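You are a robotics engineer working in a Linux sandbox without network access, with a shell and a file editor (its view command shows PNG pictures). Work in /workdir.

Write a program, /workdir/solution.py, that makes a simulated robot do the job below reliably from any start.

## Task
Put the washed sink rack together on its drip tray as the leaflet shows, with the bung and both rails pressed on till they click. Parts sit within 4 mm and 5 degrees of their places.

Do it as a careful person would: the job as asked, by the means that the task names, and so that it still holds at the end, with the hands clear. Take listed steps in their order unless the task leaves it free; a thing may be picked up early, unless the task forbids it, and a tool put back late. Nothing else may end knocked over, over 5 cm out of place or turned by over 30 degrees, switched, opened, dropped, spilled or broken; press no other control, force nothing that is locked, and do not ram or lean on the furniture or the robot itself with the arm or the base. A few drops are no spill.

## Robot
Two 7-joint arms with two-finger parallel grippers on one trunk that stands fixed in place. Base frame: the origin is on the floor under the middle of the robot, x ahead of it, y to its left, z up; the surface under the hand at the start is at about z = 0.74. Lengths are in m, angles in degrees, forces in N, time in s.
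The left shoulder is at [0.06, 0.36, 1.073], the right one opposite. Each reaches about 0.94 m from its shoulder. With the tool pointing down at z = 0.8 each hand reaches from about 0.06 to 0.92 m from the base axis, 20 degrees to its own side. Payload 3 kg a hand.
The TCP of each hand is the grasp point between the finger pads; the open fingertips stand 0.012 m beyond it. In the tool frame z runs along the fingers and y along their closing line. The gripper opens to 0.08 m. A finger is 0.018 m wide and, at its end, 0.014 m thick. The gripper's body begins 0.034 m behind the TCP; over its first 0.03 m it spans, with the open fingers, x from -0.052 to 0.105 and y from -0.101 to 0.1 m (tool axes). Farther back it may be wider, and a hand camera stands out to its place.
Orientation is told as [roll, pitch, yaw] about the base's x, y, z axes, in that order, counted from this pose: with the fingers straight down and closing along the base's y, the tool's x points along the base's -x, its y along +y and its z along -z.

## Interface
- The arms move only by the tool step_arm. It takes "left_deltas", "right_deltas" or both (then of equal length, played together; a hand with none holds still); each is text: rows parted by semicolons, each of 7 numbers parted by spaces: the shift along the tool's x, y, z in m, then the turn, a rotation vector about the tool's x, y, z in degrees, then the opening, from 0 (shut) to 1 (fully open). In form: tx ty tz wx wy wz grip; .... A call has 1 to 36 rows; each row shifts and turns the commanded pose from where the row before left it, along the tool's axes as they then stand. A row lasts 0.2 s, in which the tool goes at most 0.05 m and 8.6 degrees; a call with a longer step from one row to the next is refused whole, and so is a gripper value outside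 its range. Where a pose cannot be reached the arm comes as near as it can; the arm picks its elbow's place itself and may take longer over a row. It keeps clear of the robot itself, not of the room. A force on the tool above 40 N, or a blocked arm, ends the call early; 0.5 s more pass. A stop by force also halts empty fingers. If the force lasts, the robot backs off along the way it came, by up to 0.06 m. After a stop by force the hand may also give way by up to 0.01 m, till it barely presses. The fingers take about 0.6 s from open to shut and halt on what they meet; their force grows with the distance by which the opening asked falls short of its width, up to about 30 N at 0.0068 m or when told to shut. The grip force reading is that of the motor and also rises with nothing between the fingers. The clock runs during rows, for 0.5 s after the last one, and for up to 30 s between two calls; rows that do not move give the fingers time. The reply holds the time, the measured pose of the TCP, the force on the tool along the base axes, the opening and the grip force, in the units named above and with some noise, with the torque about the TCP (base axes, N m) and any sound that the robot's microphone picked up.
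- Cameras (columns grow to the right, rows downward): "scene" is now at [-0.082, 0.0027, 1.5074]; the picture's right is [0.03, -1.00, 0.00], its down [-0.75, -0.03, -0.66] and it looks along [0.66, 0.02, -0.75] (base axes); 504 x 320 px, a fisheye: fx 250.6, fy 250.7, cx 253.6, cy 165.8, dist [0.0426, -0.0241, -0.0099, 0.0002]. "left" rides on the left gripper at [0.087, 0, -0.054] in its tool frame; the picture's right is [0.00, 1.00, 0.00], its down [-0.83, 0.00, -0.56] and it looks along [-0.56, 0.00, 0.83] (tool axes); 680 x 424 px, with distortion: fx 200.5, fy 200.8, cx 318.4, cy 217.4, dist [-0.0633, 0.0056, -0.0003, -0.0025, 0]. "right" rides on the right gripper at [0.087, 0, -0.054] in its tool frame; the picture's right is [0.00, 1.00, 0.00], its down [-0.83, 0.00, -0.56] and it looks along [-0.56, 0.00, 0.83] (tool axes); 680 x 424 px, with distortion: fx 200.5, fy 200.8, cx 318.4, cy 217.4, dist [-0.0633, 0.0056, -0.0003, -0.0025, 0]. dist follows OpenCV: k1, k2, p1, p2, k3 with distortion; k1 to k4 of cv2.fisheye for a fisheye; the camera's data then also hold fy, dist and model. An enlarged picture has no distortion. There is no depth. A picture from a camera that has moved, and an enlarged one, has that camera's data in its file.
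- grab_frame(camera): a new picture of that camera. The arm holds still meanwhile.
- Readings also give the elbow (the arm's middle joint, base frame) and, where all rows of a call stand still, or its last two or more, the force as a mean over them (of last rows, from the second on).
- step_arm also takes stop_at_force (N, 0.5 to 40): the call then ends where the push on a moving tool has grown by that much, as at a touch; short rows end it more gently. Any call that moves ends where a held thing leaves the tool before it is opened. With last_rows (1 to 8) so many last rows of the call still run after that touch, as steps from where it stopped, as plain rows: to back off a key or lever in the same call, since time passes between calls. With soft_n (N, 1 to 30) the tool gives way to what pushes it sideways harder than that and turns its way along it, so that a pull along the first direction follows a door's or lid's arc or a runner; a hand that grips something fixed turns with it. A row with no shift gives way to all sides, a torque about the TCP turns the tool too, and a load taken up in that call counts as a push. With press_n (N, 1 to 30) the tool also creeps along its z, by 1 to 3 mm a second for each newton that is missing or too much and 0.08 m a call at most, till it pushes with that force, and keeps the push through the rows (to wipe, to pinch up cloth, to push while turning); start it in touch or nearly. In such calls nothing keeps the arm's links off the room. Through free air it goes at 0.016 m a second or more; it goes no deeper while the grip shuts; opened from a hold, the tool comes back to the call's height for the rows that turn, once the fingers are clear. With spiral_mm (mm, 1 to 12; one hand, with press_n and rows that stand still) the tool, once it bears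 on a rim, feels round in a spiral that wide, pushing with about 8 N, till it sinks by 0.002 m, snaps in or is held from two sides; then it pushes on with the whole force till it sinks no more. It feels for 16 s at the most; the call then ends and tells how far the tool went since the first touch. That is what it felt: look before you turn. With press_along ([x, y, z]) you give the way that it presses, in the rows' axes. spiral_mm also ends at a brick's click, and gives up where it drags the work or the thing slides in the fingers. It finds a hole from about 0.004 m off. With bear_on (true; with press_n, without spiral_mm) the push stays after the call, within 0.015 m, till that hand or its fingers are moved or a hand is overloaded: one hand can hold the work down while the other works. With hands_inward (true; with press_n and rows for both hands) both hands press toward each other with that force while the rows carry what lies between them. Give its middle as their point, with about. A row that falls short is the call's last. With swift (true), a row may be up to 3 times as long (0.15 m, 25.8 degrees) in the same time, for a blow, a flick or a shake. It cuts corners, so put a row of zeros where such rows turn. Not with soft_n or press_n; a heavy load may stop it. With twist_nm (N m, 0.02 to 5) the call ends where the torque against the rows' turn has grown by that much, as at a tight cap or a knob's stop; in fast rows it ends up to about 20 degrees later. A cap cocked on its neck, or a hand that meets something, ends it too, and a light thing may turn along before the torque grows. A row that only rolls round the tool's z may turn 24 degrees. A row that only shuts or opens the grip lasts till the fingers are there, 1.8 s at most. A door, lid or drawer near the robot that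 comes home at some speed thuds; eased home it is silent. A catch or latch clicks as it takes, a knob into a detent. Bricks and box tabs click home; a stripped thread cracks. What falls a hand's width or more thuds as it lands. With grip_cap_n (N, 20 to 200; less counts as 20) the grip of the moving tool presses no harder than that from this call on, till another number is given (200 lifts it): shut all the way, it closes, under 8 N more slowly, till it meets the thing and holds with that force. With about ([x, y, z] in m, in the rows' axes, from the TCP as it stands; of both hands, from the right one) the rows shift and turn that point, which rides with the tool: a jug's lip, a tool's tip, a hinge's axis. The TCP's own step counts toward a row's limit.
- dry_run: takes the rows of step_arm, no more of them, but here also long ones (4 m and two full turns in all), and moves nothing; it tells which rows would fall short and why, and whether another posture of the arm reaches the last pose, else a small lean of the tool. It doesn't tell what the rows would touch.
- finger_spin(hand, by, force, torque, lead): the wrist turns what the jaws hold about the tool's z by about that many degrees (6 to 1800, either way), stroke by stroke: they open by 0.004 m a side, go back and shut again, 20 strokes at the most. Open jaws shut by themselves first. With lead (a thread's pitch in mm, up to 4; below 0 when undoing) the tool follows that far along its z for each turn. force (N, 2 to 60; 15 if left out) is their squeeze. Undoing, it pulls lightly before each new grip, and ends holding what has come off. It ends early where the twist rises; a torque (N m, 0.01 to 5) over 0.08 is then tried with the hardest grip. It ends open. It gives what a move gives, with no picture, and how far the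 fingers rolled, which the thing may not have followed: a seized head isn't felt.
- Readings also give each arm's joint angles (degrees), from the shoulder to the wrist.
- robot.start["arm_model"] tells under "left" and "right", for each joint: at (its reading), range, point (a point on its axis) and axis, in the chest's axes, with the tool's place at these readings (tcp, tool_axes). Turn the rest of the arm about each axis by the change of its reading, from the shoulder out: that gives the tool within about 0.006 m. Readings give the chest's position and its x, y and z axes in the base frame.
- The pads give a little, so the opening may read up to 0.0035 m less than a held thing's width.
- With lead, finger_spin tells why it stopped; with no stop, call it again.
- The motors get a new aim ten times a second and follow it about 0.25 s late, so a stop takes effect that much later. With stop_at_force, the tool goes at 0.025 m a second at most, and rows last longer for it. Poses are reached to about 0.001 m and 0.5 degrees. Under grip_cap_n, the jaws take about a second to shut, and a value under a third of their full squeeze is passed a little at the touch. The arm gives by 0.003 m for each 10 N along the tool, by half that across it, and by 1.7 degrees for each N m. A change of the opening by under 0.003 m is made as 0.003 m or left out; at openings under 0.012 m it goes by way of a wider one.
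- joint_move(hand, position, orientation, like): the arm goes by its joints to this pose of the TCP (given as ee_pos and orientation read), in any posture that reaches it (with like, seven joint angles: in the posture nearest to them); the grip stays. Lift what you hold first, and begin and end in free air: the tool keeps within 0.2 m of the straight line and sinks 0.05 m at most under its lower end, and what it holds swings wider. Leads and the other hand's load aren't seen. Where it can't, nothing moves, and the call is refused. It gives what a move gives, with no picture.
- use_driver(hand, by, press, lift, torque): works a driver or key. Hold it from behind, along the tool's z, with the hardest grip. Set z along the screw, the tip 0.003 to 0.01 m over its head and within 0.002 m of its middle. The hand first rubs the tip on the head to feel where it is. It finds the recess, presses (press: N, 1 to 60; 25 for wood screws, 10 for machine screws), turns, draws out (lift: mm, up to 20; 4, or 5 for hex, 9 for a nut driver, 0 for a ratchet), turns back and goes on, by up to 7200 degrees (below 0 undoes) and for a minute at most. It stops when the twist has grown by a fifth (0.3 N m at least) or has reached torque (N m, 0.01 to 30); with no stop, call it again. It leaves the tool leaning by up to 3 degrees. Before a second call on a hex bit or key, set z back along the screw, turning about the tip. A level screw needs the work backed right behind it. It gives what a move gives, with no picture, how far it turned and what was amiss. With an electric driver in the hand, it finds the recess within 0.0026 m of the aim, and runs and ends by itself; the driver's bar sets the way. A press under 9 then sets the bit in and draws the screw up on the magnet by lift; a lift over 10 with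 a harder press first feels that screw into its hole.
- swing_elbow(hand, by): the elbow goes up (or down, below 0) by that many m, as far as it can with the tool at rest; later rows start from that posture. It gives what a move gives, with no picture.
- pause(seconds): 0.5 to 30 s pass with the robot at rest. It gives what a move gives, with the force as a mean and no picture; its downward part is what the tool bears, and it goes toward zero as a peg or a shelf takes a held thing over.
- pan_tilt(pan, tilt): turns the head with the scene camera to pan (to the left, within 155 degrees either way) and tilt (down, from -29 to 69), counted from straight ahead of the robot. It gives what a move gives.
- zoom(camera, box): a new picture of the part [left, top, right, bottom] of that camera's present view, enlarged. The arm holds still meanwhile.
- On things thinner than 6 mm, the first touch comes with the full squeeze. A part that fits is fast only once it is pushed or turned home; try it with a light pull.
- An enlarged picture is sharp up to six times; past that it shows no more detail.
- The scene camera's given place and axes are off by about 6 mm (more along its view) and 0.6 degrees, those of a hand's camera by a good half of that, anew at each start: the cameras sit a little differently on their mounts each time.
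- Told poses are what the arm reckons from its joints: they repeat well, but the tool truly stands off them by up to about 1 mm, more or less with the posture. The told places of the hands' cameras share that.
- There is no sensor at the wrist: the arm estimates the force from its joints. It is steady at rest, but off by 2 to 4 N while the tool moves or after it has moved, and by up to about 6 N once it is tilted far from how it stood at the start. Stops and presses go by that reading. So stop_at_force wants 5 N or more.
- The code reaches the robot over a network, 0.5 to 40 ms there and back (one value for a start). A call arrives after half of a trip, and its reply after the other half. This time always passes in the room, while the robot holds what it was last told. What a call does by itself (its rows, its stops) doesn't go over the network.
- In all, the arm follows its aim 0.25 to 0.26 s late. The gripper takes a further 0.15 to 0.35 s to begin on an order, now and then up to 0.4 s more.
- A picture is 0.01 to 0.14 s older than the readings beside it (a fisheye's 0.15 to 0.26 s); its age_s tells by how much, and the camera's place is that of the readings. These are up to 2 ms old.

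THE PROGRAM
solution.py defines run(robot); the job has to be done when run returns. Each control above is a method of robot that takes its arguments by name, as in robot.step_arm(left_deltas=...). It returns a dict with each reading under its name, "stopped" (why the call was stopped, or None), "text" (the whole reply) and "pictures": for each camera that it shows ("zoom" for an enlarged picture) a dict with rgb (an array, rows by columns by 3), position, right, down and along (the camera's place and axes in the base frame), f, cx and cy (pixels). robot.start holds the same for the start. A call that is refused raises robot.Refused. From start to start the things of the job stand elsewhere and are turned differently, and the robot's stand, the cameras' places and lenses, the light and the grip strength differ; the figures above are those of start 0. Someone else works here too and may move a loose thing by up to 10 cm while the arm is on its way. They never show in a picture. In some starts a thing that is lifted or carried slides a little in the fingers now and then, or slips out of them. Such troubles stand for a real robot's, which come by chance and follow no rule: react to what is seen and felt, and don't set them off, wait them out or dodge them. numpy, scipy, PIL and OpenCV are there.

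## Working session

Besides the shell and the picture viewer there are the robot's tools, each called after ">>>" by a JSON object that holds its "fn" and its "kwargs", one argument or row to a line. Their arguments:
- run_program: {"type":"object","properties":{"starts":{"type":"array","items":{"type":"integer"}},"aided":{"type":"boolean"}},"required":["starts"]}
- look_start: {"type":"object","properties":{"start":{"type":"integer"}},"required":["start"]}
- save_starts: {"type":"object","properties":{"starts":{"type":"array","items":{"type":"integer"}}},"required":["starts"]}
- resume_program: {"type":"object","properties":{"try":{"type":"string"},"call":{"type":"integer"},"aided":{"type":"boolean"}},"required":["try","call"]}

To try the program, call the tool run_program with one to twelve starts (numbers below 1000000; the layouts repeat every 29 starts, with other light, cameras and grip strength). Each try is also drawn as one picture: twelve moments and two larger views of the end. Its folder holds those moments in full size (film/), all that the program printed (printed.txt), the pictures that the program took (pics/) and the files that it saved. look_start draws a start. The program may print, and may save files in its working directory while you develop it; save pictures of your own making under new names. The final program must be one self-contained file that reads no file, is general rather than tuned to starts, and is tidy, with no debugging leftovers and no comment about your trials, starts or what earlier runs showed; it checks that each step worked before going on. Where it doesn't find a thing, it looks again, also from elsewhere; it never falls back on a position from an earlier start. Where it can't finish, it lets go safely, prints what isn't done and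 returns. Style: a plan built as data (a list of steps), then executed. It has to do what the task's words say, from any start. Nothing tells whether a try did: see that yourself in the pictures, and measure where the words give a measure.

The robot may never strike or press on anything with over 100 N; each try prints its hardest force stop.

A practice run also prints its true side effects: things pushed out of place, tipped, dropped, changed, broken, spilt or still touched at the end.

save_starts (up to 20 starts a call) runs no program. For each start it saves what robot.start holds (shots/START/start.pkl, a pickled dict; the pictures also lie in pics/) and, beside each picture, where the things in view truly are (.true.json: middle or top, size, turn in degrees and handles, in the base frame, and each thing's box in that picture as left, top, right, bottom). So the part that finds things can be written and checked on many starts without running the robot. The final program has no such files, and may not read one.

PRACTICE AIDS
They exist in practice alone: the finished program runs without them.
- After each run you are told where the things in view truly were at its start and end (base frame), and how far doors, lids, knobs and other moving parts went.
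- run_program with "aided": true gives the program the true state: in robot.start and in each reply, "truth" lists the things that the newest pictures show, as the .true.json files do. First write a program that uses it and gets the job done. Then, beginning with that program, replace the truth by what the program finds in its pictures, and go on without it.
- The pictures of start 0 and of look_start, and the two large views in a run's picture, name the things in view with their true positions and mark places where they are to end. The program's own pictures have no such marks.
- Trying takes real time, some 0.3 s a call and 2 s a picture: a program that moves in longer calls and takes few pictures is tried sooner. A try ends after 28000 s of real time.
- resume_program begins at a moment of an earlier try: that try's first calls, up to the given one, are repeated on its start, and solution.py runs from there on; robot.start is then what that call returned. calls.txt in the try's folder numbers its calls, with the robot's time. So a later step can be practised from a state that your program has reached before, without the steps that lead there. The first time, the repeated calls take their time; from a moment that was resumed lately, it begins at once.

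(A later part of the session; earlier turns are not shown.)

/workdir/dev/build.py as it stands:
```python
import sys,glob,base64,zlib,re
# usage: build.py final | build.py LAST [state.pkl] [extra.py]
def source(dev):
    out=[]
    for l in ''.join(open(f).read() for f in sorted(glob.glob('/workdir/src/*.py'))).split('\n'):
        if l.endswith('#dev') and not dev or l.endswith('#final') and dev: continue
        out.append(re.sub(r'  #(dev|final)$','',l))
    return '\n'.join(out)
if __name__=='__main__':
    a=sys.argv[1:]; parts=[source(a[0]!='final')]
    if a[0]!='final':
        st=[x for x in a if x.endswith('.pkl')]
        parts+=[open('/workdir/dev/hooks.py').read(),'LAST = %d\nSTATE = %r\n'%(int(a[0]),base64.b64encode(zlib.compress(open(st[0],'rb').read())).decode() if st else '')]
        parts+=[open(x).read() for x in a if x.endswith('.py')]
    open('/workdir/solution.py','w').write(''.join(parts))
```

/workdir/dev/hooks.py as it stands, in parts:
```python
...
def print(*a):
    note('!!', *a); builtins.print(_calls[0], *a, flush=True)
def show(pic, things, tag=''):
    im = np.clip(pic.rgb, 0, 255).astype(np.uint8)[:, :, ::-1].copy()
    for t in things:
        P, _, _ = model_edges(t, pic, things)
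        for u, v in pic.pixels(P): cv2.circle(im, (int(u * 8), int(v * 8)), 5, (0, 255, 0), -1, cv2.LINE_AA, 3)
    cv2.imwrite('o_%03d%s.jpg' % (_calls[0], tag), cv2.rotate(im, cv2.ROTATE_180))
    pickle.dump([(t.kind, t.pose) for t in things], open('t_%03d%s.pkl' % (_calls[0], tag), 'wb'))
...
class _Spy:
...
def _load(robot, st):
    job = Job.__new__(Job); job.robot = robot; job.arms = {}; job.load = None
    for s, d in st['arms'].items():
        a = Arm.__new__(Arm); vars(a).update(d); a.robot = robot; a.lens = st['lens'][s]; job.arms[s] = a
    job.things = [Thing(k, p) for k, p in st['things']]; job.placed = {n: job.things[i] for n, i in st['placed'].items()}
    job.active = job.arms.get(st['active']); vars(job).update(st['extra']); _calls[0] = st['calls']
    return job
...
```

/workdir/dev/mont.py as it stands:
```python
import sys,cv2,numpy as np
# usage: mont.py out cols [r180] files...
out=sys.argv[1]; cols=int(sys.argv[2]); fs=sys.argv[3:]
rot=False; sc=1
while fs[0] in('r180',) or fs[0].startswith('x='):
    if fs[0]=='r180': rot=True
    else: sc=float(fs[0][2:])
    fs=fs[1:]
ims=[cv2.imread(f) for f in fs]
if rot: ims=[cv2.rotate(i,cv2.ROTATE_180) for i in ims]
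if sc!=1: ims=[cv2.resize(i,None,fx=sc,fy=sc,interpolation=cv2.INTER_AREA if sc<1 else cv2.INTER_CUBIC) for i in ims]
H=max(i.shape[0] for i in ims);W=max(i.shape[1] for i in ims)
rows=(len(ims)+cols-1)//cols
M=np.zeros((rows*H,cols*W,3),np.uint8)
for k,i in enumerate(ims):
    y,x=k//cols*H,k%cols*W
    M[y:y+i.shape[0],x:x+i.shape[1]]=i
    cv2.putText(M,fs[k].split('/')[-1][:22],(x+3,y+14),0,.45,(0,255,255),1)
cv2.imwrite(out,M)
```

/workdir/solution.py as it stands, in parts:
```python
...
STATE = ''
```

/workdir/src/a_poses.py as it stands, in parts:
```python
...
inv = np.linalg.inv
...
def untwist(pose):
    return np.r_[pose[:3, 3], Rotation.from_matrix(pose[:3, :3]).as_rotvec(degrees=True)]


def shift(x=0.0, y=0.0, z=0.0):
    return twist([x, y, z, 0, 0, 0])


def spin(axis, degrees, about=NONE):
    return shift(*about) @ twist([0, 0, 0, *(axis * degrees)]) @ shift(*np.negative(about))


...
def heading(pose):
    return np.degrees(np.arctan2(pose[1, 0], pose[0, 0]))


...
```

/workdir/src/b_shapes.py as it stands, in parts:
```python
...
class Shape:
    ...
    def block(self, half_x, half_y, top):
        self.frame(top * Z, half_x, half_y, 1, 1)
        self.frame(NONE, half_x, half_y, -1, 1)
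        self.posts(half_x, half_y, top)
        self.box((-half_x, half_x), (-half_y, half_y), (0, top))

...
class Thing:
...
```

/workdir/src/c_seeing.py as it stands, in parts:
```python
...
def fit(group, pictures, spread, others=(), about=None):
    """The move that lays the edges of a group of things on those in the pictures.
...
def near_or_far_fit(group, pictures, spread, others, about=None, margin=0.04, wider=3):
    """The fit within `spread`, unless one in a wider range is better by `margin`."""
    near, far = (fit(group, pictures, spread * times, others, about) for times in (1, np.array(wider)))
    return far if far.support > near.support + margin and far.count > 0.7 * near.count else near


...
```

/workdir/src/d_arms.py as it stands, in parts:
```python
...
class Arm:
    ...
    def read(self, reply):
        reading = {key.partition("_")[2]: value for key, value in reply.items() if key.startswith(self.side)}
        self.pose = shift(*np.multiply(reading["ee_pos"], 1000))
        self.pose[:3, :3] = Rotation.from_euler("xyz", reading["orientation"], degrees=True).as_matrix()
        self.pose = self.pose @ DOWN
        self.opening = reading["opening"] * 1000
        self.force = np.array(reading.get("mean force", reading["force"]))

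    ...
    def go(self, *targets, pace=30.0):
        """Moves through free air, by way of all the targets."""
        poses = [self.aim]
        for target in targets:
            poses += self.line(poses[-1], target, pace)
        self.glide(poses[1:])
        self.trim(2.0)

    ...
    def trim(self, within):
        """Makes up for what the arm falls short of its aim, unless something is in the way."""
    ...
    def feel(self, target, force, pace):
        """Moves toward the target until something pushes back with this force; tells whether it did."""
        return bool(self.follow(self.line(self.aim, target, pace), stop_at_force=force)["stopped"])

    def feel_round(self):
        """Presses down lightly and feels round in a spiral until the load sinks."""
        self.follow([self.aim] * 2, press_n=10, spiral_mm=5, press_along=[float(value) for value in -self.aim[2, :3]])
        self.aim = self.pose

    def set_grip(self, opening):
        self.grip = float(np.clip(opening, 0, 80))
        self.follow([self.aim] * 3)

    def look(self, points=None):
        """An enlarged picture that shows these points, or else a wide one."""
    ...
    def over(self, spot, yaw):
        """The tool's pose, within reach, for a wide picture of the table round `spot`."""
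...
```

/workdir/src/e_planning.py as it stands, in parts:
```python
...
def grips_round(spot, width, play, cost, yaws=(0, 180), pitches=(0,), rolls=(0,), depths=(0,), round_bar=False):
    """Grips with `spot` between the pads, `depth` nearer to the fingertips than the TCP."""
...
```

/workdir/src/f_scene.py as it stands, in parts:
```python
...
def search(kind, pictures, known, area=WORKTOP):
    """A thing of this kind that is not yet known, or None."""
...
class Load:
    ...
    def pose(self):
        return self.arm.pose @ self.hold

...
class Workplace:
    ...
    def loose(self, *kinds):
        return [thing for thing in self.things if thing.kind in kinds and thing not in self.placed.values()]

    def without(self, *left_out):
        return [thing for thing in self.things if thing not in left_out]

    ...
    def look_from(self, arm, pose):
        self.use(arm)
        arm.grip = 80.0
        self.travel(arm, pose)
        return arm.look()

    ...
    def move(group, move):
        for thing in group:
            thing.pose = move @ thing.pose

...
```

View /workdir/runs/022_start5/film.png

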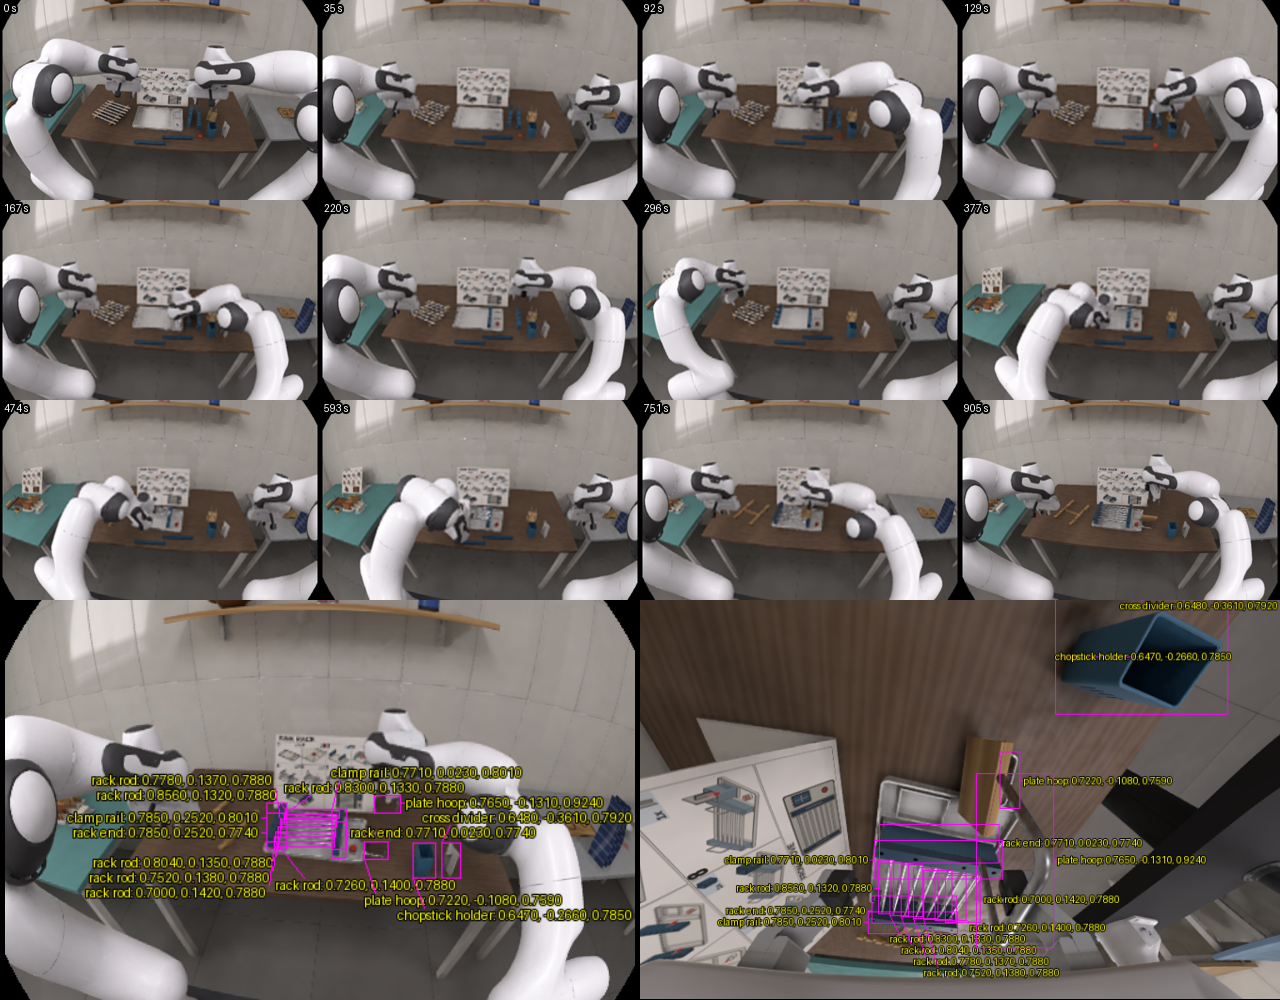

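```bash
cd /workdir && grep -E "^(32[3-9]|33[0-9]) " runs/022_start5/track.txt | cut -c1-150; python3 dev/mont.py /tmp/m.jpg 2 runs/022_start5/o_323.jpg runs/022_start5/o_329.jpg runs/022_start5/o_341.jpg runs/022_start5/o_360.jpg; for s in 3 4 6 7 9; do grep -E "take hoop" -A12 runs/022_start$s/notes.txt | grep -E "take hoop|in hand"; done
```

```text
324 right [ -1.6  -3.6 -25.4] [-0.1  0.1  0.3] [-0.2  0.1 -0.3] 15.8 [ 0.5  1.  -2. ] {} False
325 right [  1.5   4.1 -24.6] [ 0.1 -0.   0. ] [-0.2  0.1 -0.3] 15.8 [ 0.   1.  -0.3] {'stop_at_force': 12} False
326 right [0. 0. 0.] [ 0.2 -0.2 -0.1] [-0.2  0.2  0.2] 5.5 [-0.2  1.1 -0.6] {} False
327 right [ 0.  0. 20.] [0.1 0.4 0.3] [-0.2  0.1  0.2] 5.5 [ 0.1 -0.2 -2.8] {} False
328 right [-43.3 354.5  65.1] [-0.1 -0.5  0.4] [-0.1  0.2  0.1] 5.5 [-0.6  1.1 -2.5] {} False
330 right [ -1.3 -12.4   3.5] [ 0.3 -0.1  0.3] [ 0.1  0.3 -0.1] 5.5 [-0.3 -0.3 -2.7] {} False
331 right [  0.   0. -18.] [ 0.3 -0.4  0.7] [ 0.1  0.2 -0.2] 5.3 [-1.   0.  -2.1] {'stop_at_force': 10} False
332 right [-0.3  0.4 -0.7] [-0.5 -0.1  0.1] [ 0.1 -0.1  0.2] 5.3 [-0.8 -0.1 -2.1] {} False
333 right [ 0.5  0.1 -0.1] [-0.6 -0.2  0. ] [ 0.1 -0.1  0.2] 5.3 [-0.8 -0.3 -1.6] {} False
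334 right [  0.   0. -19.] [-0.2 -0.4 16.4] [ 0.1 -0.   0.2] 5.3 [-0.2 -0.1 -0.4] {'stop_at_force': 8} True
335 right [ -0.    0.  -16.4] [ 0.2  0.3 16.3] [ 0.1 -0.1  0.2] 5.3 [-0.7 -1.  -0.6] {'stop_at_force': 11} True
337 right [0. 0. 0.] [-5.   1.9 -1.1] [-0.2 -0.1  0.1] 5.3 [-0.2  0.1  4.3] {'press_n': 10, 'spiral_mm': 5, 'press_along': [0.0010582418283326274, -0.
338 right [  0.    0.  -15.7] [ 0.1  0.8 15.8] [ 0.1 -0.1  0. ] 5.3 [ 0.3  1.4 -1.9] {'stop_at_force': 8} True
339 right [ 0.   0.  12.2] [-0.2  0.7 -0.6] [ 0.1 -0.1  0. ] 5.3 [-0.3  0.1 -3.8] {} False
311 take hoop right 3.5 [-8.4  0.  61.3] [  0.5   0.2 -24.    0. ] [  1.2   0.5 -24.    0. ]
324 in hand [ 0.5 -0.1  0.1  0.3  0.1  0.1] 0.8 82
332 take hoop left 0.7 [-10.   0.  61.] [ 1.2  0.  -0.   0. ] [ 1.  0. -0.  0.]
346 in hand [ 0.3  0.1  0.2  0.5  0.2 -0.1] 0.81 81
375 take hoop right 3.5 [ 2.1  0.  61.6] [  0.3   0.2 -32.    0. ] [  1.2   0.7 -32.    0. ]
386 in hand [ 0.7 -0.1  0.1  0.4  0.1  0.2] 0.77 87
299 take hoop right 1.0 [ 0.6  0.  61. ] [-1.5 -0.2 -8.   0. ] [-0.1 -0.  -8.   0. ]
313 in hand [ 0.   0.3 -0.  -0.1  0.   0. ] 0.81 90
321 take hoop left 0.5 [-0.  0. 61.] [-180.    0.   -0.    0.] [ 0.1  0.  -0.   0. ]
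333 in hand [0.7 0.2 0.3 0.3 0.5 0.1] 0.79 84
342 take hoop right 0.9 [ 0.6  0.  61. ] [-1.6 -0.2 -8.   0. ] [-0.2 -0.  -8.   0. ]
354 in hand [ 0.4  0.3 -1.   0.3  0.4  0.2] 0.84 91
290 take hoop right 0.9 [-0.6  0.  61. ] [156.5  -3.2  -7.3   0. ] [180.3   0.   -8.    0. ]
305 in hand [ 0.3  0.   0.2  0.5  0.3 -0.1] 0.74 89
314 take hoop left 0.3 [-0.  0. 61.] [ 0.5  0.   0.  -0. ] [ 0.7  0.   0.  -0. ]
329 in hand [ 0.1 -0.2 -0.2 -0.4 -0.1 -0.1] 0.83 88
342 take hoop right 1.0 [-0.6  0.  61. ] [-23.6  -3.2  -7.3   0. ] [ 0.4  0.1 -8.   0. ]
354 in hand [ 0.2 -0.   0.1  0.4  0.1 -0.1] 0.81 87
293 take hoop right 1.0 [-0.6  0.  61. ] [-13.3  -1.8  -7.8   0. ] [-0.3 -0.  -8.   0. ]
307 in hand [ 0.2  0.2  0.  -0.2  0.1 -0. ] 0.85 92
316 take hoop left 0.4 [ 0.  0. 61.] [-180.3   -0.     0.     0. ] [-0.2 -0.   0.   0. ]
330 in hand [ 0.2  0.3 -0.2  0.5  0.2  0.1] 0.78 88
339 take hoop right 1.0 [-0.6  0.  61. ] [166.7  -1.8  -7.8   0. ] [179.8  -0.   -8.    0. ]
352 in hand [ 0.   0.1 -0.   0.2 -0.   0. ] 0.81 85
284 take hoop right 0.9 [ 0.6  0.  61. ] [31.9  4.2 -6.8  0. ] [-0. -0. -8.  0.]
298 in hand [ 0.1 -0.1  0.   0.4  0.1 -0.1] 0.87 92
306 take hoop left 0.4 [ 0.  0. 61.] [ 0.1 -0.  -0.   0. ] [ 0.3 -0.  -0.   0. ]
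318 in hand [ 0.5 -0.1  0.5 -0.   0.7  0. ] 0.78 88
327 take hoop right 1.0 [ 0.6  0.  61. ] [31.9  4.2 -6.8  0. ] [ 0.  0. -8.  0.]
339 in hand [ 0.2 -0.   0.1 -0.4  0.1 -0. ] 0.93 89
```

View /tmp/m.jpg

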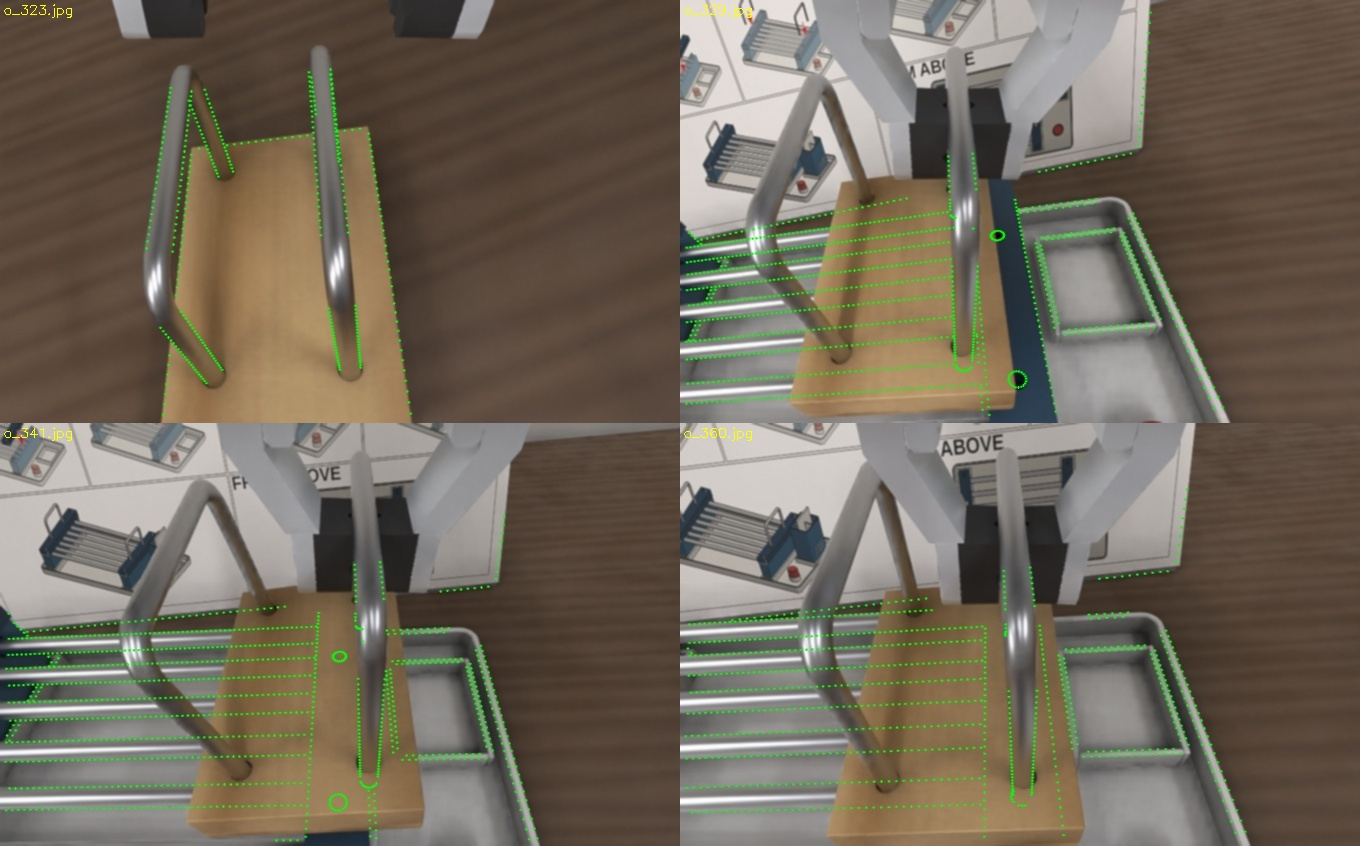

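```bash
cd /workdir && cat > dev/x_jam.py <<'E'
exec_base = None
def run(robot):
    robot=_Spy(robot); job=_load(robot,pickle.loads(zlib.decompress(base64.b64decode(STATE))))
    arm=job.arms['right']; block=job.loose('block')[0]; hoops=job.loose('hoop')
    hoop=min(hoops,key=lambda h:h.pose[1,3]); slot=inv(block.pose)@hoop.pose; out=np.sign(slot[1,3])
    print('slot',slot[:3,3])
    yaw=0 if abs((heading(hoop.pose)+20+180)%360-180)<90 else 180
    job.look_from(arm,arm.over(hoop.middle,-20))
    for roll,depth,dy,dyaw in [(10,-4,0,0),(-10,-4,0,0),(0,-4,0,0),(10,3,0,0),(0,-4,1.5,0),(0,-4,3,0),(0,-4,-1.5,0),(0,-4,-3,0),(0,-4,0,1.5),(0,-4,0,-1.5),(10,-4,-1.5,0),(-10,-4,-1.5,0),(0,-4,4.5,0),(0,-4,-4.5,0)]:
        g=next(grips_round((0,0,65),6,5,0,(yaw,),(0,),(roll,),(depth,),True))
        arm.grip=36; hoop.pose=block.pose@slot
        arm.go(shift(z=50)@hoop.pose@g.coming)
        pic=arm.look(np.r_[block.corners,hoop.corners])
        f=near_or_far_fit([block],[pic],np.array([2,2,.4,0,0,1.5]),job.things); f.move[2,3]=0; job.move([block]+hoops,f.move)
        fh=fit([hoop],[pic],np.array([.3,.3,.3,2,.1,.1]),job.things)
        lean=untwist(inv(hoop.pose)@fh.move@hoop.pose)
        t=hoop.pose@shift(0,out*dy,0)@spin(Z,dyaw)@g.coming; arm.grip=16
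        arm.go(t@shift(z=-25)); arm.feel(t,12,5); arm.trim(.45); arm.set_grip(0); op=arm.opening
        a0=arm.aim
        arm.go(shift(z=20)@arm.aim,pace=6)
        pic=arm.look(np.r_[block.corners,hoop.corners])
        others=job.without(hoop)+[Thing('hoop',shift(z=20)@hoop.pose)]
        f1=fit([block],[pic],np.array([1,1,.4,0,0,.5]),others)
        f2=fit([block],[pic],np.array([3,3,6,5,2,2]),others)
        f3=fit([others[-1]],[pic],np.array([1,.4,1,3,1,.4]),others,shift(z=85)@hoop.pose)
        show(pic,others)
        print(roll,depth,dy,dyaw,'lean',lean[3],'open',round(op,1),'before %.2f after %.2f free %.2f'%(f.support,f1.support,f2.support),untwist(inv(block.pose)@f2.move@block.pose),'hoop roll',untwist(inv(hoop.pose)@f3.move@hoop.pose)[3].round(1),arm.force)
        arm.go(shift(z=13)@a0,pace=4)
        if arm.feel(shift(z=-1)@a0,8,2) and (arm.pose-a0)[2,3]>3:
            arm.feel_round(); print('spiral',(arm.pose-a0)[:3,3])
        arm.set_grip(14); arm.go(arm.aim@shift(z=-25),pace=8)
E
ls runs/022_start5/state_12*; python3 dev/build.py 16 runs/022_start5/state_12_call315.pkl dev/x_jam.py
```

```text
runs/022_start5/state_12_call315.pkl
```

>>> {"fn": "resume_program", "kwargs": {
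  "try": "022_start5",
  "call": 315
}}

```text
start 5: the program ran to its end; ended at 983 s after 185 calls; force stops 0; side effects: none; picture: runs/023_start5/film.png
truly, at the start (base frame, m): rack end middle [0.8, -0.13, 0.77], turned -100.0 degrees; rack end middle [0.783, -0.192, 0.77], turned 87.0 degrees; rack rod middle [0.709, 0.51, 0.759], turned 160.0 degrees; rack rod middle [0.739, 0.499, 0.759], turned 160.0 degrees; rack rod middle [0.769, 0.488, 0.759], turned 160.0 degrees; rack rod middle [0.799, 0.477, 0.759], turned 160.0 degrees; rack rod middle [0.829, 0.466, 0.759], turned 160.0 degrees; rack rod middle [0.859, 0.455, 0.759], turned 160.0 degrees; rack rod middle [0.889, 0.444, 0.759], turned 160.0 degrees; plate hoop middle [0.828, -0.284, 0.778], turned -110.0 degrees; plate hoop middle [0.815, -0.321, 0.778], turned -110.0 degrees; chopstick holder middle [0.647, -0.266, 0.785], turned -91.0 degrees; cross divider middle [0.648, -0.361, 0.792], turned -73.0 degrees; drain bung middle [0.613, -0.189, 0.752], turned -98.0 degrees; clamp rail middle [0.541, 0.132, 0.747], turned 2.0 degrees; clamp rail middle [0.6, -0.041, 0.747], turned 2.0 degrees
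truly, at the end (base frame, m): rack end middle [0.77, 0.022, 0.774], turned -94.0 degrees; rack end middle [0.785, 0.252, 0.774], turned 86.0 degrees; rack rod middle [0.855, 0.131, 0.788], turned -4.0 degrees; rack rod middle [0.83, 0.134, 0.788], turned -4.0 degrees; rack rod middle [0.804, 0.135, 0.788], turned -4.0 degrees; rack rod middle [0.778, 0.136, 0.788], turned -4.0 degrees; rack rod middle [0.752, 0.139, 0.788], turned -4.0 degrees; rack rod middle [0.726, 0.139, 0.788], turned -4.0 degrees; rack rod middle [0.7, 0.141, 0.788], turned -4.0 degrees; plate hoop middle [0.832, -0.272, 0.778], turned -113.0 degrees; plate hoop middle [0.816, -0.309, 0.778], turned -113.0 degrees; chopstick holder middle [0.647, -0.266, 0.785], turned -91.0 degrees; cross divider middle [0.648, -0.361, 0.792], turned -73.0 degrees; drain bung middle [0.707, -0.031, 0.76], turned -90.0 degrees; clamp rail middle [0.77, 0.022, 0.801], turned -94.0 degrees; clamp rail middle [0.785, 0.252, 0.801], turned 86.0 degrees
315 slot [ 0. 20.  4.]
329 10 -4 0 0 lean -0.11376933146611147 open 5.5 before 0.92 after 0.39 free 0.83 [-2.7 -4.2 11.8 -0.4 -0.8 -0.5] hoop roll -5.2 [-0.3  0.5 -3.1]
342 -10 -4 0 0 lean -3.356029732705767 open 5.5 before 0.78 after 0.39 free 0.83 [-0.2  6.8  0.8 -0.4  0.   0.3] hoop roll 7.0 [-0.5 -0.2 -3.8]
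345 spiral [0.8 3.5 3.5]
355 0 -4 0 0 lean -3.145113441547356 open 5.3 before 0.71 after 0.78 free 0.89 [ 0.3  0.1  0.8 -0.2  0.1 -0.2] hoop roll -0.1 [-0.7  0.5 -2.7]
368 10 3 0 0 lean 0.14091226379973265 open 5.1 before 0.92 after 0.27 free 0.66 [-5.5 -4.8 -0.   0.4 -1.9 -0.1] hoop roll -6.0 [ 0.1  0.5 -3.5]
379 0 -4 1.5 0 lean -3.522322380903899 open 5.3 before 0.89 after 0.78 free 0.89 [ 0.  -0.1  0.7 -0.   0.2  0.1] hoop roll -0.6 [ 0.1 -0.5 -1.7]
392 0 -4 3 0 lean -0.07223412819425093 open 5.5 before 0.85 after 0.79 free 0.84 [ 0.1  0.4  0.5 -0.3 -0.  -0.1] hoop roll 1.1 [-0.2 -0.4 -2.7]
405 0 -4 -1.5 0 lean 0.04206843500007909 open 5.3 before 0.92 after 0.82 free 0.89 [ 0.   0.   0.8 -0.1 -0.1  0.1] hoop roll 0.5 [ 0.6  0.6 -2.9]
418 0 -4 -3 0 lean 0.25785531340290024 open 5.3 before 0.86 after 0.79 free 0.86 [-0.  -0.9  0.8 -0.2  0.  -0.3] hoop roll -1.0 [ 0.7  0.  -1.9]
431 0 -4 0 1.5 lean 0.21099365077075655 open 5.3 before 0.90 after 0.74 free 0.88 [ 0.4  0.1  0.9  0.1 -0.1  1. ] hoop roll 0.6 [-0.   0.1 -2.9]
443 0 -4 0 -1.5 lean 0.05573591741504441 open 5.3 before 0.87 after 0.63 free 0.87 [-0.7 -0.4  0.9 -0.  -0.2 -1.5] hoop roll -1.1 [ 0.   1.1 -1.5]
455 10 -4 -1.5 0 lean -0.02283022545700136 open 5.5 before 0.89 after 0.29 free 0.77 [-3.4 -6.5  6.7 -0.1 -1.1 -0.4] hoop roll -6.7 [ 0.1  0.8 -2.4]
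468 -10 -4 -1.5 0 lean -3.6986286447438554 open 0.0 before 0.86 after 0.79 free 0.88 [ 0.1 -0.4  0.6 -0.3  0.1  0.4] hoop roll 0.8 [-0.6  1.5 -2.4]
481 0 -4 4.5 0 lean -3.804289680902489 open 5.5 before 0.83 after 0.83 free 0.91 [ 0.2  0.5  0.7 -0.2  0.1 -0.1] hoop roll 1.1 [-0.4 -0.2 -2.8]
494 0 -4 -4.5 0 lean -0.0032996533057152973 open 5.5 before 0.93 after 0.85 free 0.94 [-0.4 -0.4  0.8  0.1  0.2  0.1] hoop roll 4.1 [ 0.3  0.6 -1.6]
497 spiral [-4.5  2.4 -2.6]
```

```bash
cd /workdir && cat > dev/sumry.py <<'E'
import sys,re,numpy as np
for r in sys.argv[1:]:
    print(r); cur=''; L=open(r+'/notes.txt').read().split('\n'); prev=''
    for l in L:
        if ' == ' in l: cur=l.split('==')[1].strip()
        m=re.search(r'in hand \[(.*)\] (.*)',l)
        if m:
            v=[float(x) for x in m[1].split()]
            if max(map(abs,v))>1.6 or float(m[2].split()[0])<0.6: print('  ',cur,'|',l.strip())
        m=re.search(r'after \[(.*)\] (.*)',l)
        if m:
            v=[float(x) for x in m[1].split()]
            if max(map(abs,v))>2 or float(m[2].split()[0])<0.55: print('  ',cur,'|',l.strip())
        m=re.search(r'before take \[(.*)\] (.*)',l)
        if m:
            v=[float(x) for x in m[1].split()]
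            if max(map(abs,v))>2.5 or float(m[2].split()[0])<0.55: print('  ',cur,'|',l.strip())
        if re.search('LOST|!!|SPIRAL|RETRY|SAGGED|FINGERTIPS|make room|STOPPED',l) and 'it sank' not in l: print('  ',cur,'|',l.strip()[:130], ('<- '+prev.strip()[:40]) if 'SPIRAL' in l else '')
        if ' down ' in l: prev=l
E
python3 dev/sumry.py runs/022_start{3,4,6,7,9}; python3 dev/sumry.py runs/022_start5 | head -12
```

```text
runs/022_start3
   rod 1 | 114 STOPPED stopped in row 7 (left hand): the held thing left the tool; the commanded pose is now the measured one 
   rod 1 | 114 !! rod 1: the left arm was stopped: stopped in row 7 (left hand): the held thing left the tool; the commanded pose is now the  
   rod 1 | 116 LOST rod [704.5 399.8 759. ] 
   rod 1 | 138 SPIRAL <- 137 down [0.4 0.2 6.4] [-1.2 -0.2  1.2]
   right hoop | 355 make room holder 6.49 3.47 0.04 
   divider | 441 !! real 970 placed 16 
runs/022_start4
   left rail | 252 LOST rail [560.4 220.1 740. ] 
   left rail | 268 in hand [ 0.   0.3 -1.8 -0.1  0.2 -0.2] 0.91 150
   divider | 407 !! real 834 placed 16 
runs/022_start6
   left hoop | 336 SPIRAL <- 335 down [ 0.9  0.4 13.8] [-2.   0.3  2.
   divider | 408 !! real 860 placed 16 
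runs/022_start7
   holder | 364 LOST holder [ 729.1 -258.   740. ] 
   divider | 412 !! real 911 placed 16 
runs/022_start9
   rod 1 | 110 in hand [ 1.7  0.  -0.6  0.  -0.   0. ] 0.85 82
   rod 2 | 129 in hand [ 1.7 -0.   0.1  0.  -0.1 -0.1] 0.73 84
   rod 4 | 168 in hand [ 1.8  0.2 -0.1 -0.1  0.2  0.2] 0.8 82
   rod 6 | 203 before take [1.2 2.3 0.3 0.  0.  1.4] 0.53 182
   divider | 394 !! real 849 placed 16 
runs/022_start5
   bung | 39 LOST bung [ 613.1 -188.7  740. ] 
   rod 2 | 154 in hand [ 3.6  0.  -1.2 -0.1  0.9  0.1] 0.88 81
   rod 2 | 161 SPIRAL <- 160 down [ 0.4 -0.8  4.3] [-2.4 -0.1  8.
   rod 4 | 199 in hand [ 4.1  0.2 -3.2 -0.8  1.1  0.1] 0.89 82
   rod 4 | 204 SPIRAL <- 203 down [-0.1 -0.2  6.3] [-0.2  0.4 -0.
   left hoop | 329 in hand [-0.9  0.1  3.5 -6.4  0.2  0.1] 0.59 95
   left hoop | 336 in hand [-0.4 -0.  -0.4 -0.6 -0.5  0.1] 0.58 89
   left hoop | 336 SPIRAL <- 335 down [ 0.4  0.4 14.3] [-0.7 -1.  -0.
   left hoop | 338 RETRY 
   left hoop | 349 SPIRAL <- 348 down [ 2.1  1.3 13.6] [-0.8  1.   0.
   left hoop | 351 RETRY 
```

```bash
cd /workdir && sed -n '/== rod 1/,/== rod 2/p' runs/022_start3/notes.txt | grep -v sees | cut -c1-150; grep -E "^(11[1-6]) " runs/022_start3/track.txt | cut -c1-150; sed -n '/== rod 1/,/== rod 6/p' runs/022_start5/notes.txt | grep -v sees | cut -c1-150; python3 dev/mont.py /tmp/m.jpg 2 runs/022_start3/o_12[0-9].jpg runs/022_start5/o_154.jpg runs/022_start5/o_161.jpg runs/022_start5/o_199.jpg; ls runs/022_start3/o_1[12]*
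```

```text
103 == rod 1
103 take rod left 0.8 [-30.   0.   0.] [-95.9  -0.    0.    0. ] [-90.2  -0.1 -16.    0. ]
109 before take [ 0.2  0.8 -0.   0.   0.   0.2] 0.62 171
112 gripped 8.8 [-0.  -0.6  0.7 -0.   0.2  0.1] [-0.6  0.2  2.1]
114 STOPPED stopped in row 7 (left hand): the held thing left the tool; the commanded pose is now the measured one
114 !! rod 1: the left arm was stopped: stopped in row 7 (left hand): the held thing left the tool; the commanded pose is now the measured one
116 LOST rod [704.5 399.8 759. ]
120   offer rod [706.4 398.  761.4   1.7  -1.2 -95.5] 0.3 0.2 345
120   offer rod [697.4 445.3 750.3  -0.5   0.6  81.5] 0.42 0.68 292
120   offer rod [773.3 264.7 746.    0.8  -0.  177.5] 0.06 0.01 57
120   offer rod [773.1 263.2 748.2  -0.   -1.    0.1] 0.24 0.72 54
120   offer rod [694.1 442.4 761.9   0.2  -0.2  81.5] 0.45 0.78 354
120   offer rod [690.6 418.6 761.7   0.3  -0.3  81.5] 0.43 0.71 377
120   offer rod [697.2 463.5 762.   -0.    0.1  81.5] 0.44 0.73 340
120   offer rod [776.3 292.7 789.7  -0.   -0.5   0.3] 0.41 0.65 342
120   offer rod [671.4 266.8 784.4   1.5  -1.5  90. ] 0.33 0.72 367
120   offer rod [672.9 282.4 793.6  -0.4   0.5  90.1] 0.28 0.64 369
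120 take rod left 2.5 [-30.    2.8   5.3] [ 81.4  -3.9 -27.7   0. ] [-90.2  -0.  -12.    0. ]
125 before take [-1.9  1.8 -0.7 -0.  -0.  -0.4] 0.58 163
128 gripped 8.8 [ 0.1 -0.5  0.2  0.  -0.  -0.1] [-1.8 -0.7  2.1]
131 in hand [-0.1  0.2  0.  -0.1 -0.   0. ] 0.76 84
131 rack [0.6 0.9 0.9] 0.37 [776.2 100.4] 0.66 221
131 base [-0.1 -0.   0.1] 0.0 0.83 102
136 down [0.2 0.3 6.5] [-1.6 -0.2  1.8]
137 down [0.4 0.2 6.4] [-1.2 -0.2  1.2]
138 in hand [ 0.3 -0.1 -0.   0.   0.1 -0.1] 0.77 84
138 SPIRAL
139 STOPPED stopped in row 2 (left hand): it sank and bears again, or is held from two sides; the commanded pose is now the measured one
140 down [ 1.8 -4.5 -0.7] [-1.5 -0.2  3.2]
144 rack [0.9 2.  1.1] 0.78 [777.6 101.3] 0.68 229
144 after [ 0.2  0.1  0.1  0.   0.  -0. ] 0.74 145
144 == rod 2
111 left [ -0.  -0. -25.] [-0.5  0.  -0.6] [ 0.2 -0.  -0.1] 16.8 [-0.6  0.2  2.1] {'stop_at_force': 12} False
112 left [0. 0. 0.] [-0.6  0.  -0.7] [ 0.2 -0.  -0.1] 8.8 [-0.6  0.2  2.1] {} False
113 left [ 0.  0. 20.] [-0.5 -0.1 -0.4] [ 0.2 -0.  -0.1] 8.8 [0.4 0.1 1.4] {} False
114 left [ 163.5 -297.6   40.6] [-145.2  265.5    6.9] [ 0.6 14.3 -5.1] 0.0 [-0.3  0.9 -0.2] {} True
115 left [0. 0. 0.] [-0.3  0.1 -0.1] [-0.1 -0.1 -0.1] 14.0 [0.3 0.8 0.8] {} False
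116 left [-0.9  0.  30. ] [-0.1 -0.4 -0.1] [-0.1 -0.1 -0.1] 14.0 [-0.1  0.3  0.6] {} False
122 == rod 1
122 take rod left 0.8 [-30.   0.   0.] [-110.   -0.    0.    0.] [-89.7   0.1 -16.    0. ]
127 before take [ 0.6  0.3 -0.1 -0.   0.   0.1] 0.69 163
130 gripped 8.8 [-0.2 -0.1  1.2  0.  -0.1  0.2] [-0.3  1.3 -0.3]
133 in hand [ 0.7 -0.  -0.   0.  -0.   0.1] 0.81 77
133 rack [ 1.  -1.3  0.5] -0.39 [773.4  99.1] 0.66 172
133 base [ 0.1 -0.   0.1] -0.01 0.84 95
138 down [-0.3  0.1 -0.5] [-0.8  1.  -0.1]
142 rack [-0.5  0.3  0.6] 0.11 [773.   99.2] 0.77 164
142 after [ 0.5  0.1  0.1 -0.  -0.   0.1] 0.79 122
142 == rod 2
142 take rod left 2.2 [-30.   0.   6.] [-110.1   -0.     0.     0. ] [-90.   0. -40.   0.]
147 before take [ 0.5 -0.  -0.1  0.   0.   0.1] 0.65 154
151 gripped 9.0 [ 0.1  1.   0.2  0.1 -0.3 -0.3] [-1.9  0.6 -1.4]
154 in hand [ 3.6  0.  -1.2 -0.1  0.9  0.1] 0.88 81
154 rack [-0.2  0.1  0.4] 0.1 [772.8  99.2] 0.82 105
154 base [-0.  0.  0.] 0.0 0.82 105
159 down [ 0.3 -0.6  4.5] [ 0.  -1.2 -0.1]
160 down [ 0.4 -0.8  4.3] [-2.4 -0.1  8.9]
161 in hand [ 0.3 -0.1  0.   0.  -0.1 -0.4] 0.72 70
161 SPIRAL
163 down [ 4.5  7.3 -0.9] [-5.3  1.5  7.5]
168 rack [ 3.8 -1.6  0.3] -1.44 [775.8  98.9] 0.53 177
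168 after [-0.5  0.  -0.4  0.3 -0.  -0.4] 0.6 132
168 == rod 3
168 take rod left 2.1 [-30.   0.   4.] [-110.1   -0.     0.     0. ] [-91.3  -0.9 -40.    0. ]
173 before take [ 0.2  0.7 -0.1 -0.   0.   0. ] 0.57 171
176 gripped 8.8 [ 0.8  0.4 -0.9  0.2  0.   0.1] [-1.1  0.6 -2.3]
179 in hand [ 0.9  0.1 -0.  -0.   0.   0.1] 0.71 79
179 rack [-1.3  5.9  0.3] -0.72 [774.  105.1] 0.87 117
179 base [-0.1  0.1  0. ] -0.02 0.9 117
184 down [ 0.3 -0.6 -0.1] [-0.9 -0.3  2. ]
188 rack [-0.  -0.5  0.1] -0.07 [773.9 104.6] 0.77 209
188 after [ 0.2 -0.   0.2 -0.   0.   0.1] 0.61 135
188 == rod 4
188 take rod left 2.3 [30. -0.  8.] [69.9 -0.   0.   0. ] [-92.1  -1.2 -32.    0. ]
193 before take [-0.5  0.9 -0.2  0.  -0.   0.1] 0.6 170
196 gripped 8.8 [ 0.6  0.5 -0.  -0.2  0.  -0.2] [-1.2  1.  -2.8]
199 in hand [ 4.1  0.2 -3.2 -0.8  1.1  0.1] 0.89 82
199 rack [-0.8  0.4  1.1] -0.35 [772.9 105. ] 0.75 229
199 base [ 0.3 -0.  -0.2] 0.03 0.86 186
202 down [-0.2 -0.   6.4] [-0.1  0.2 -0.1]
203 down [-0.1 -0.2  6.3] [-0.2  0.4 -0.5]
204 in hand [ 0.1 -0.4  0.1  0.1 -0.1 -0.4] 0.75 73
204 SPIRAL
206 down [ 3.8 -1.4  1.2] [ 1.2  4.7 11.2]
211 rack [ 3.6 -3.   0.9] -1.3 [775.7 102.1] 0.81 301
211 after [ 0.3 -0.1  0.2  0.  -0.  -0. ] 0.71 142
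211 == rod 5
211 take rod left 2.2 [30. -0.  4.] [69.7 -0.   0.   0. ] [-93.8  -2.6 -39.9   0. ]
216 before take [-0.9  1.  -0.5  0.  -0.   0.2] 0.69 170
219 gripped 8.8 [ 0.6 -0.7  0.3 -0.1 -0.1  0.4] [-0.   0.1 -2. ]
222 in hand [ 1.1 -0.  -0.   0.   0.   0. ] 0.75 78
222 rack [-0.4 -0.1  0.7] -0.12 [775.2 101.9] 0.85 302
222 base [ 0.1 -0.  -0.1] 0.01 0.9 210
227 down [ 0.8  0.3 -0.5] [ 0.6 -0.7  4. ]
231 rack [0.  0.3 0.8] -0.03 [775.2 102.2] 0.78 284
231 after [ 0.5  0.   0.4  0.  -0.  -0. ] 0.76 135
231 == rod 6
runs/022_start3/o_120.jpg
runs/022_start3/o_122.jpg
runs/022_start3/o_124.jpg
runs/022_start3/o_125.jpg
```

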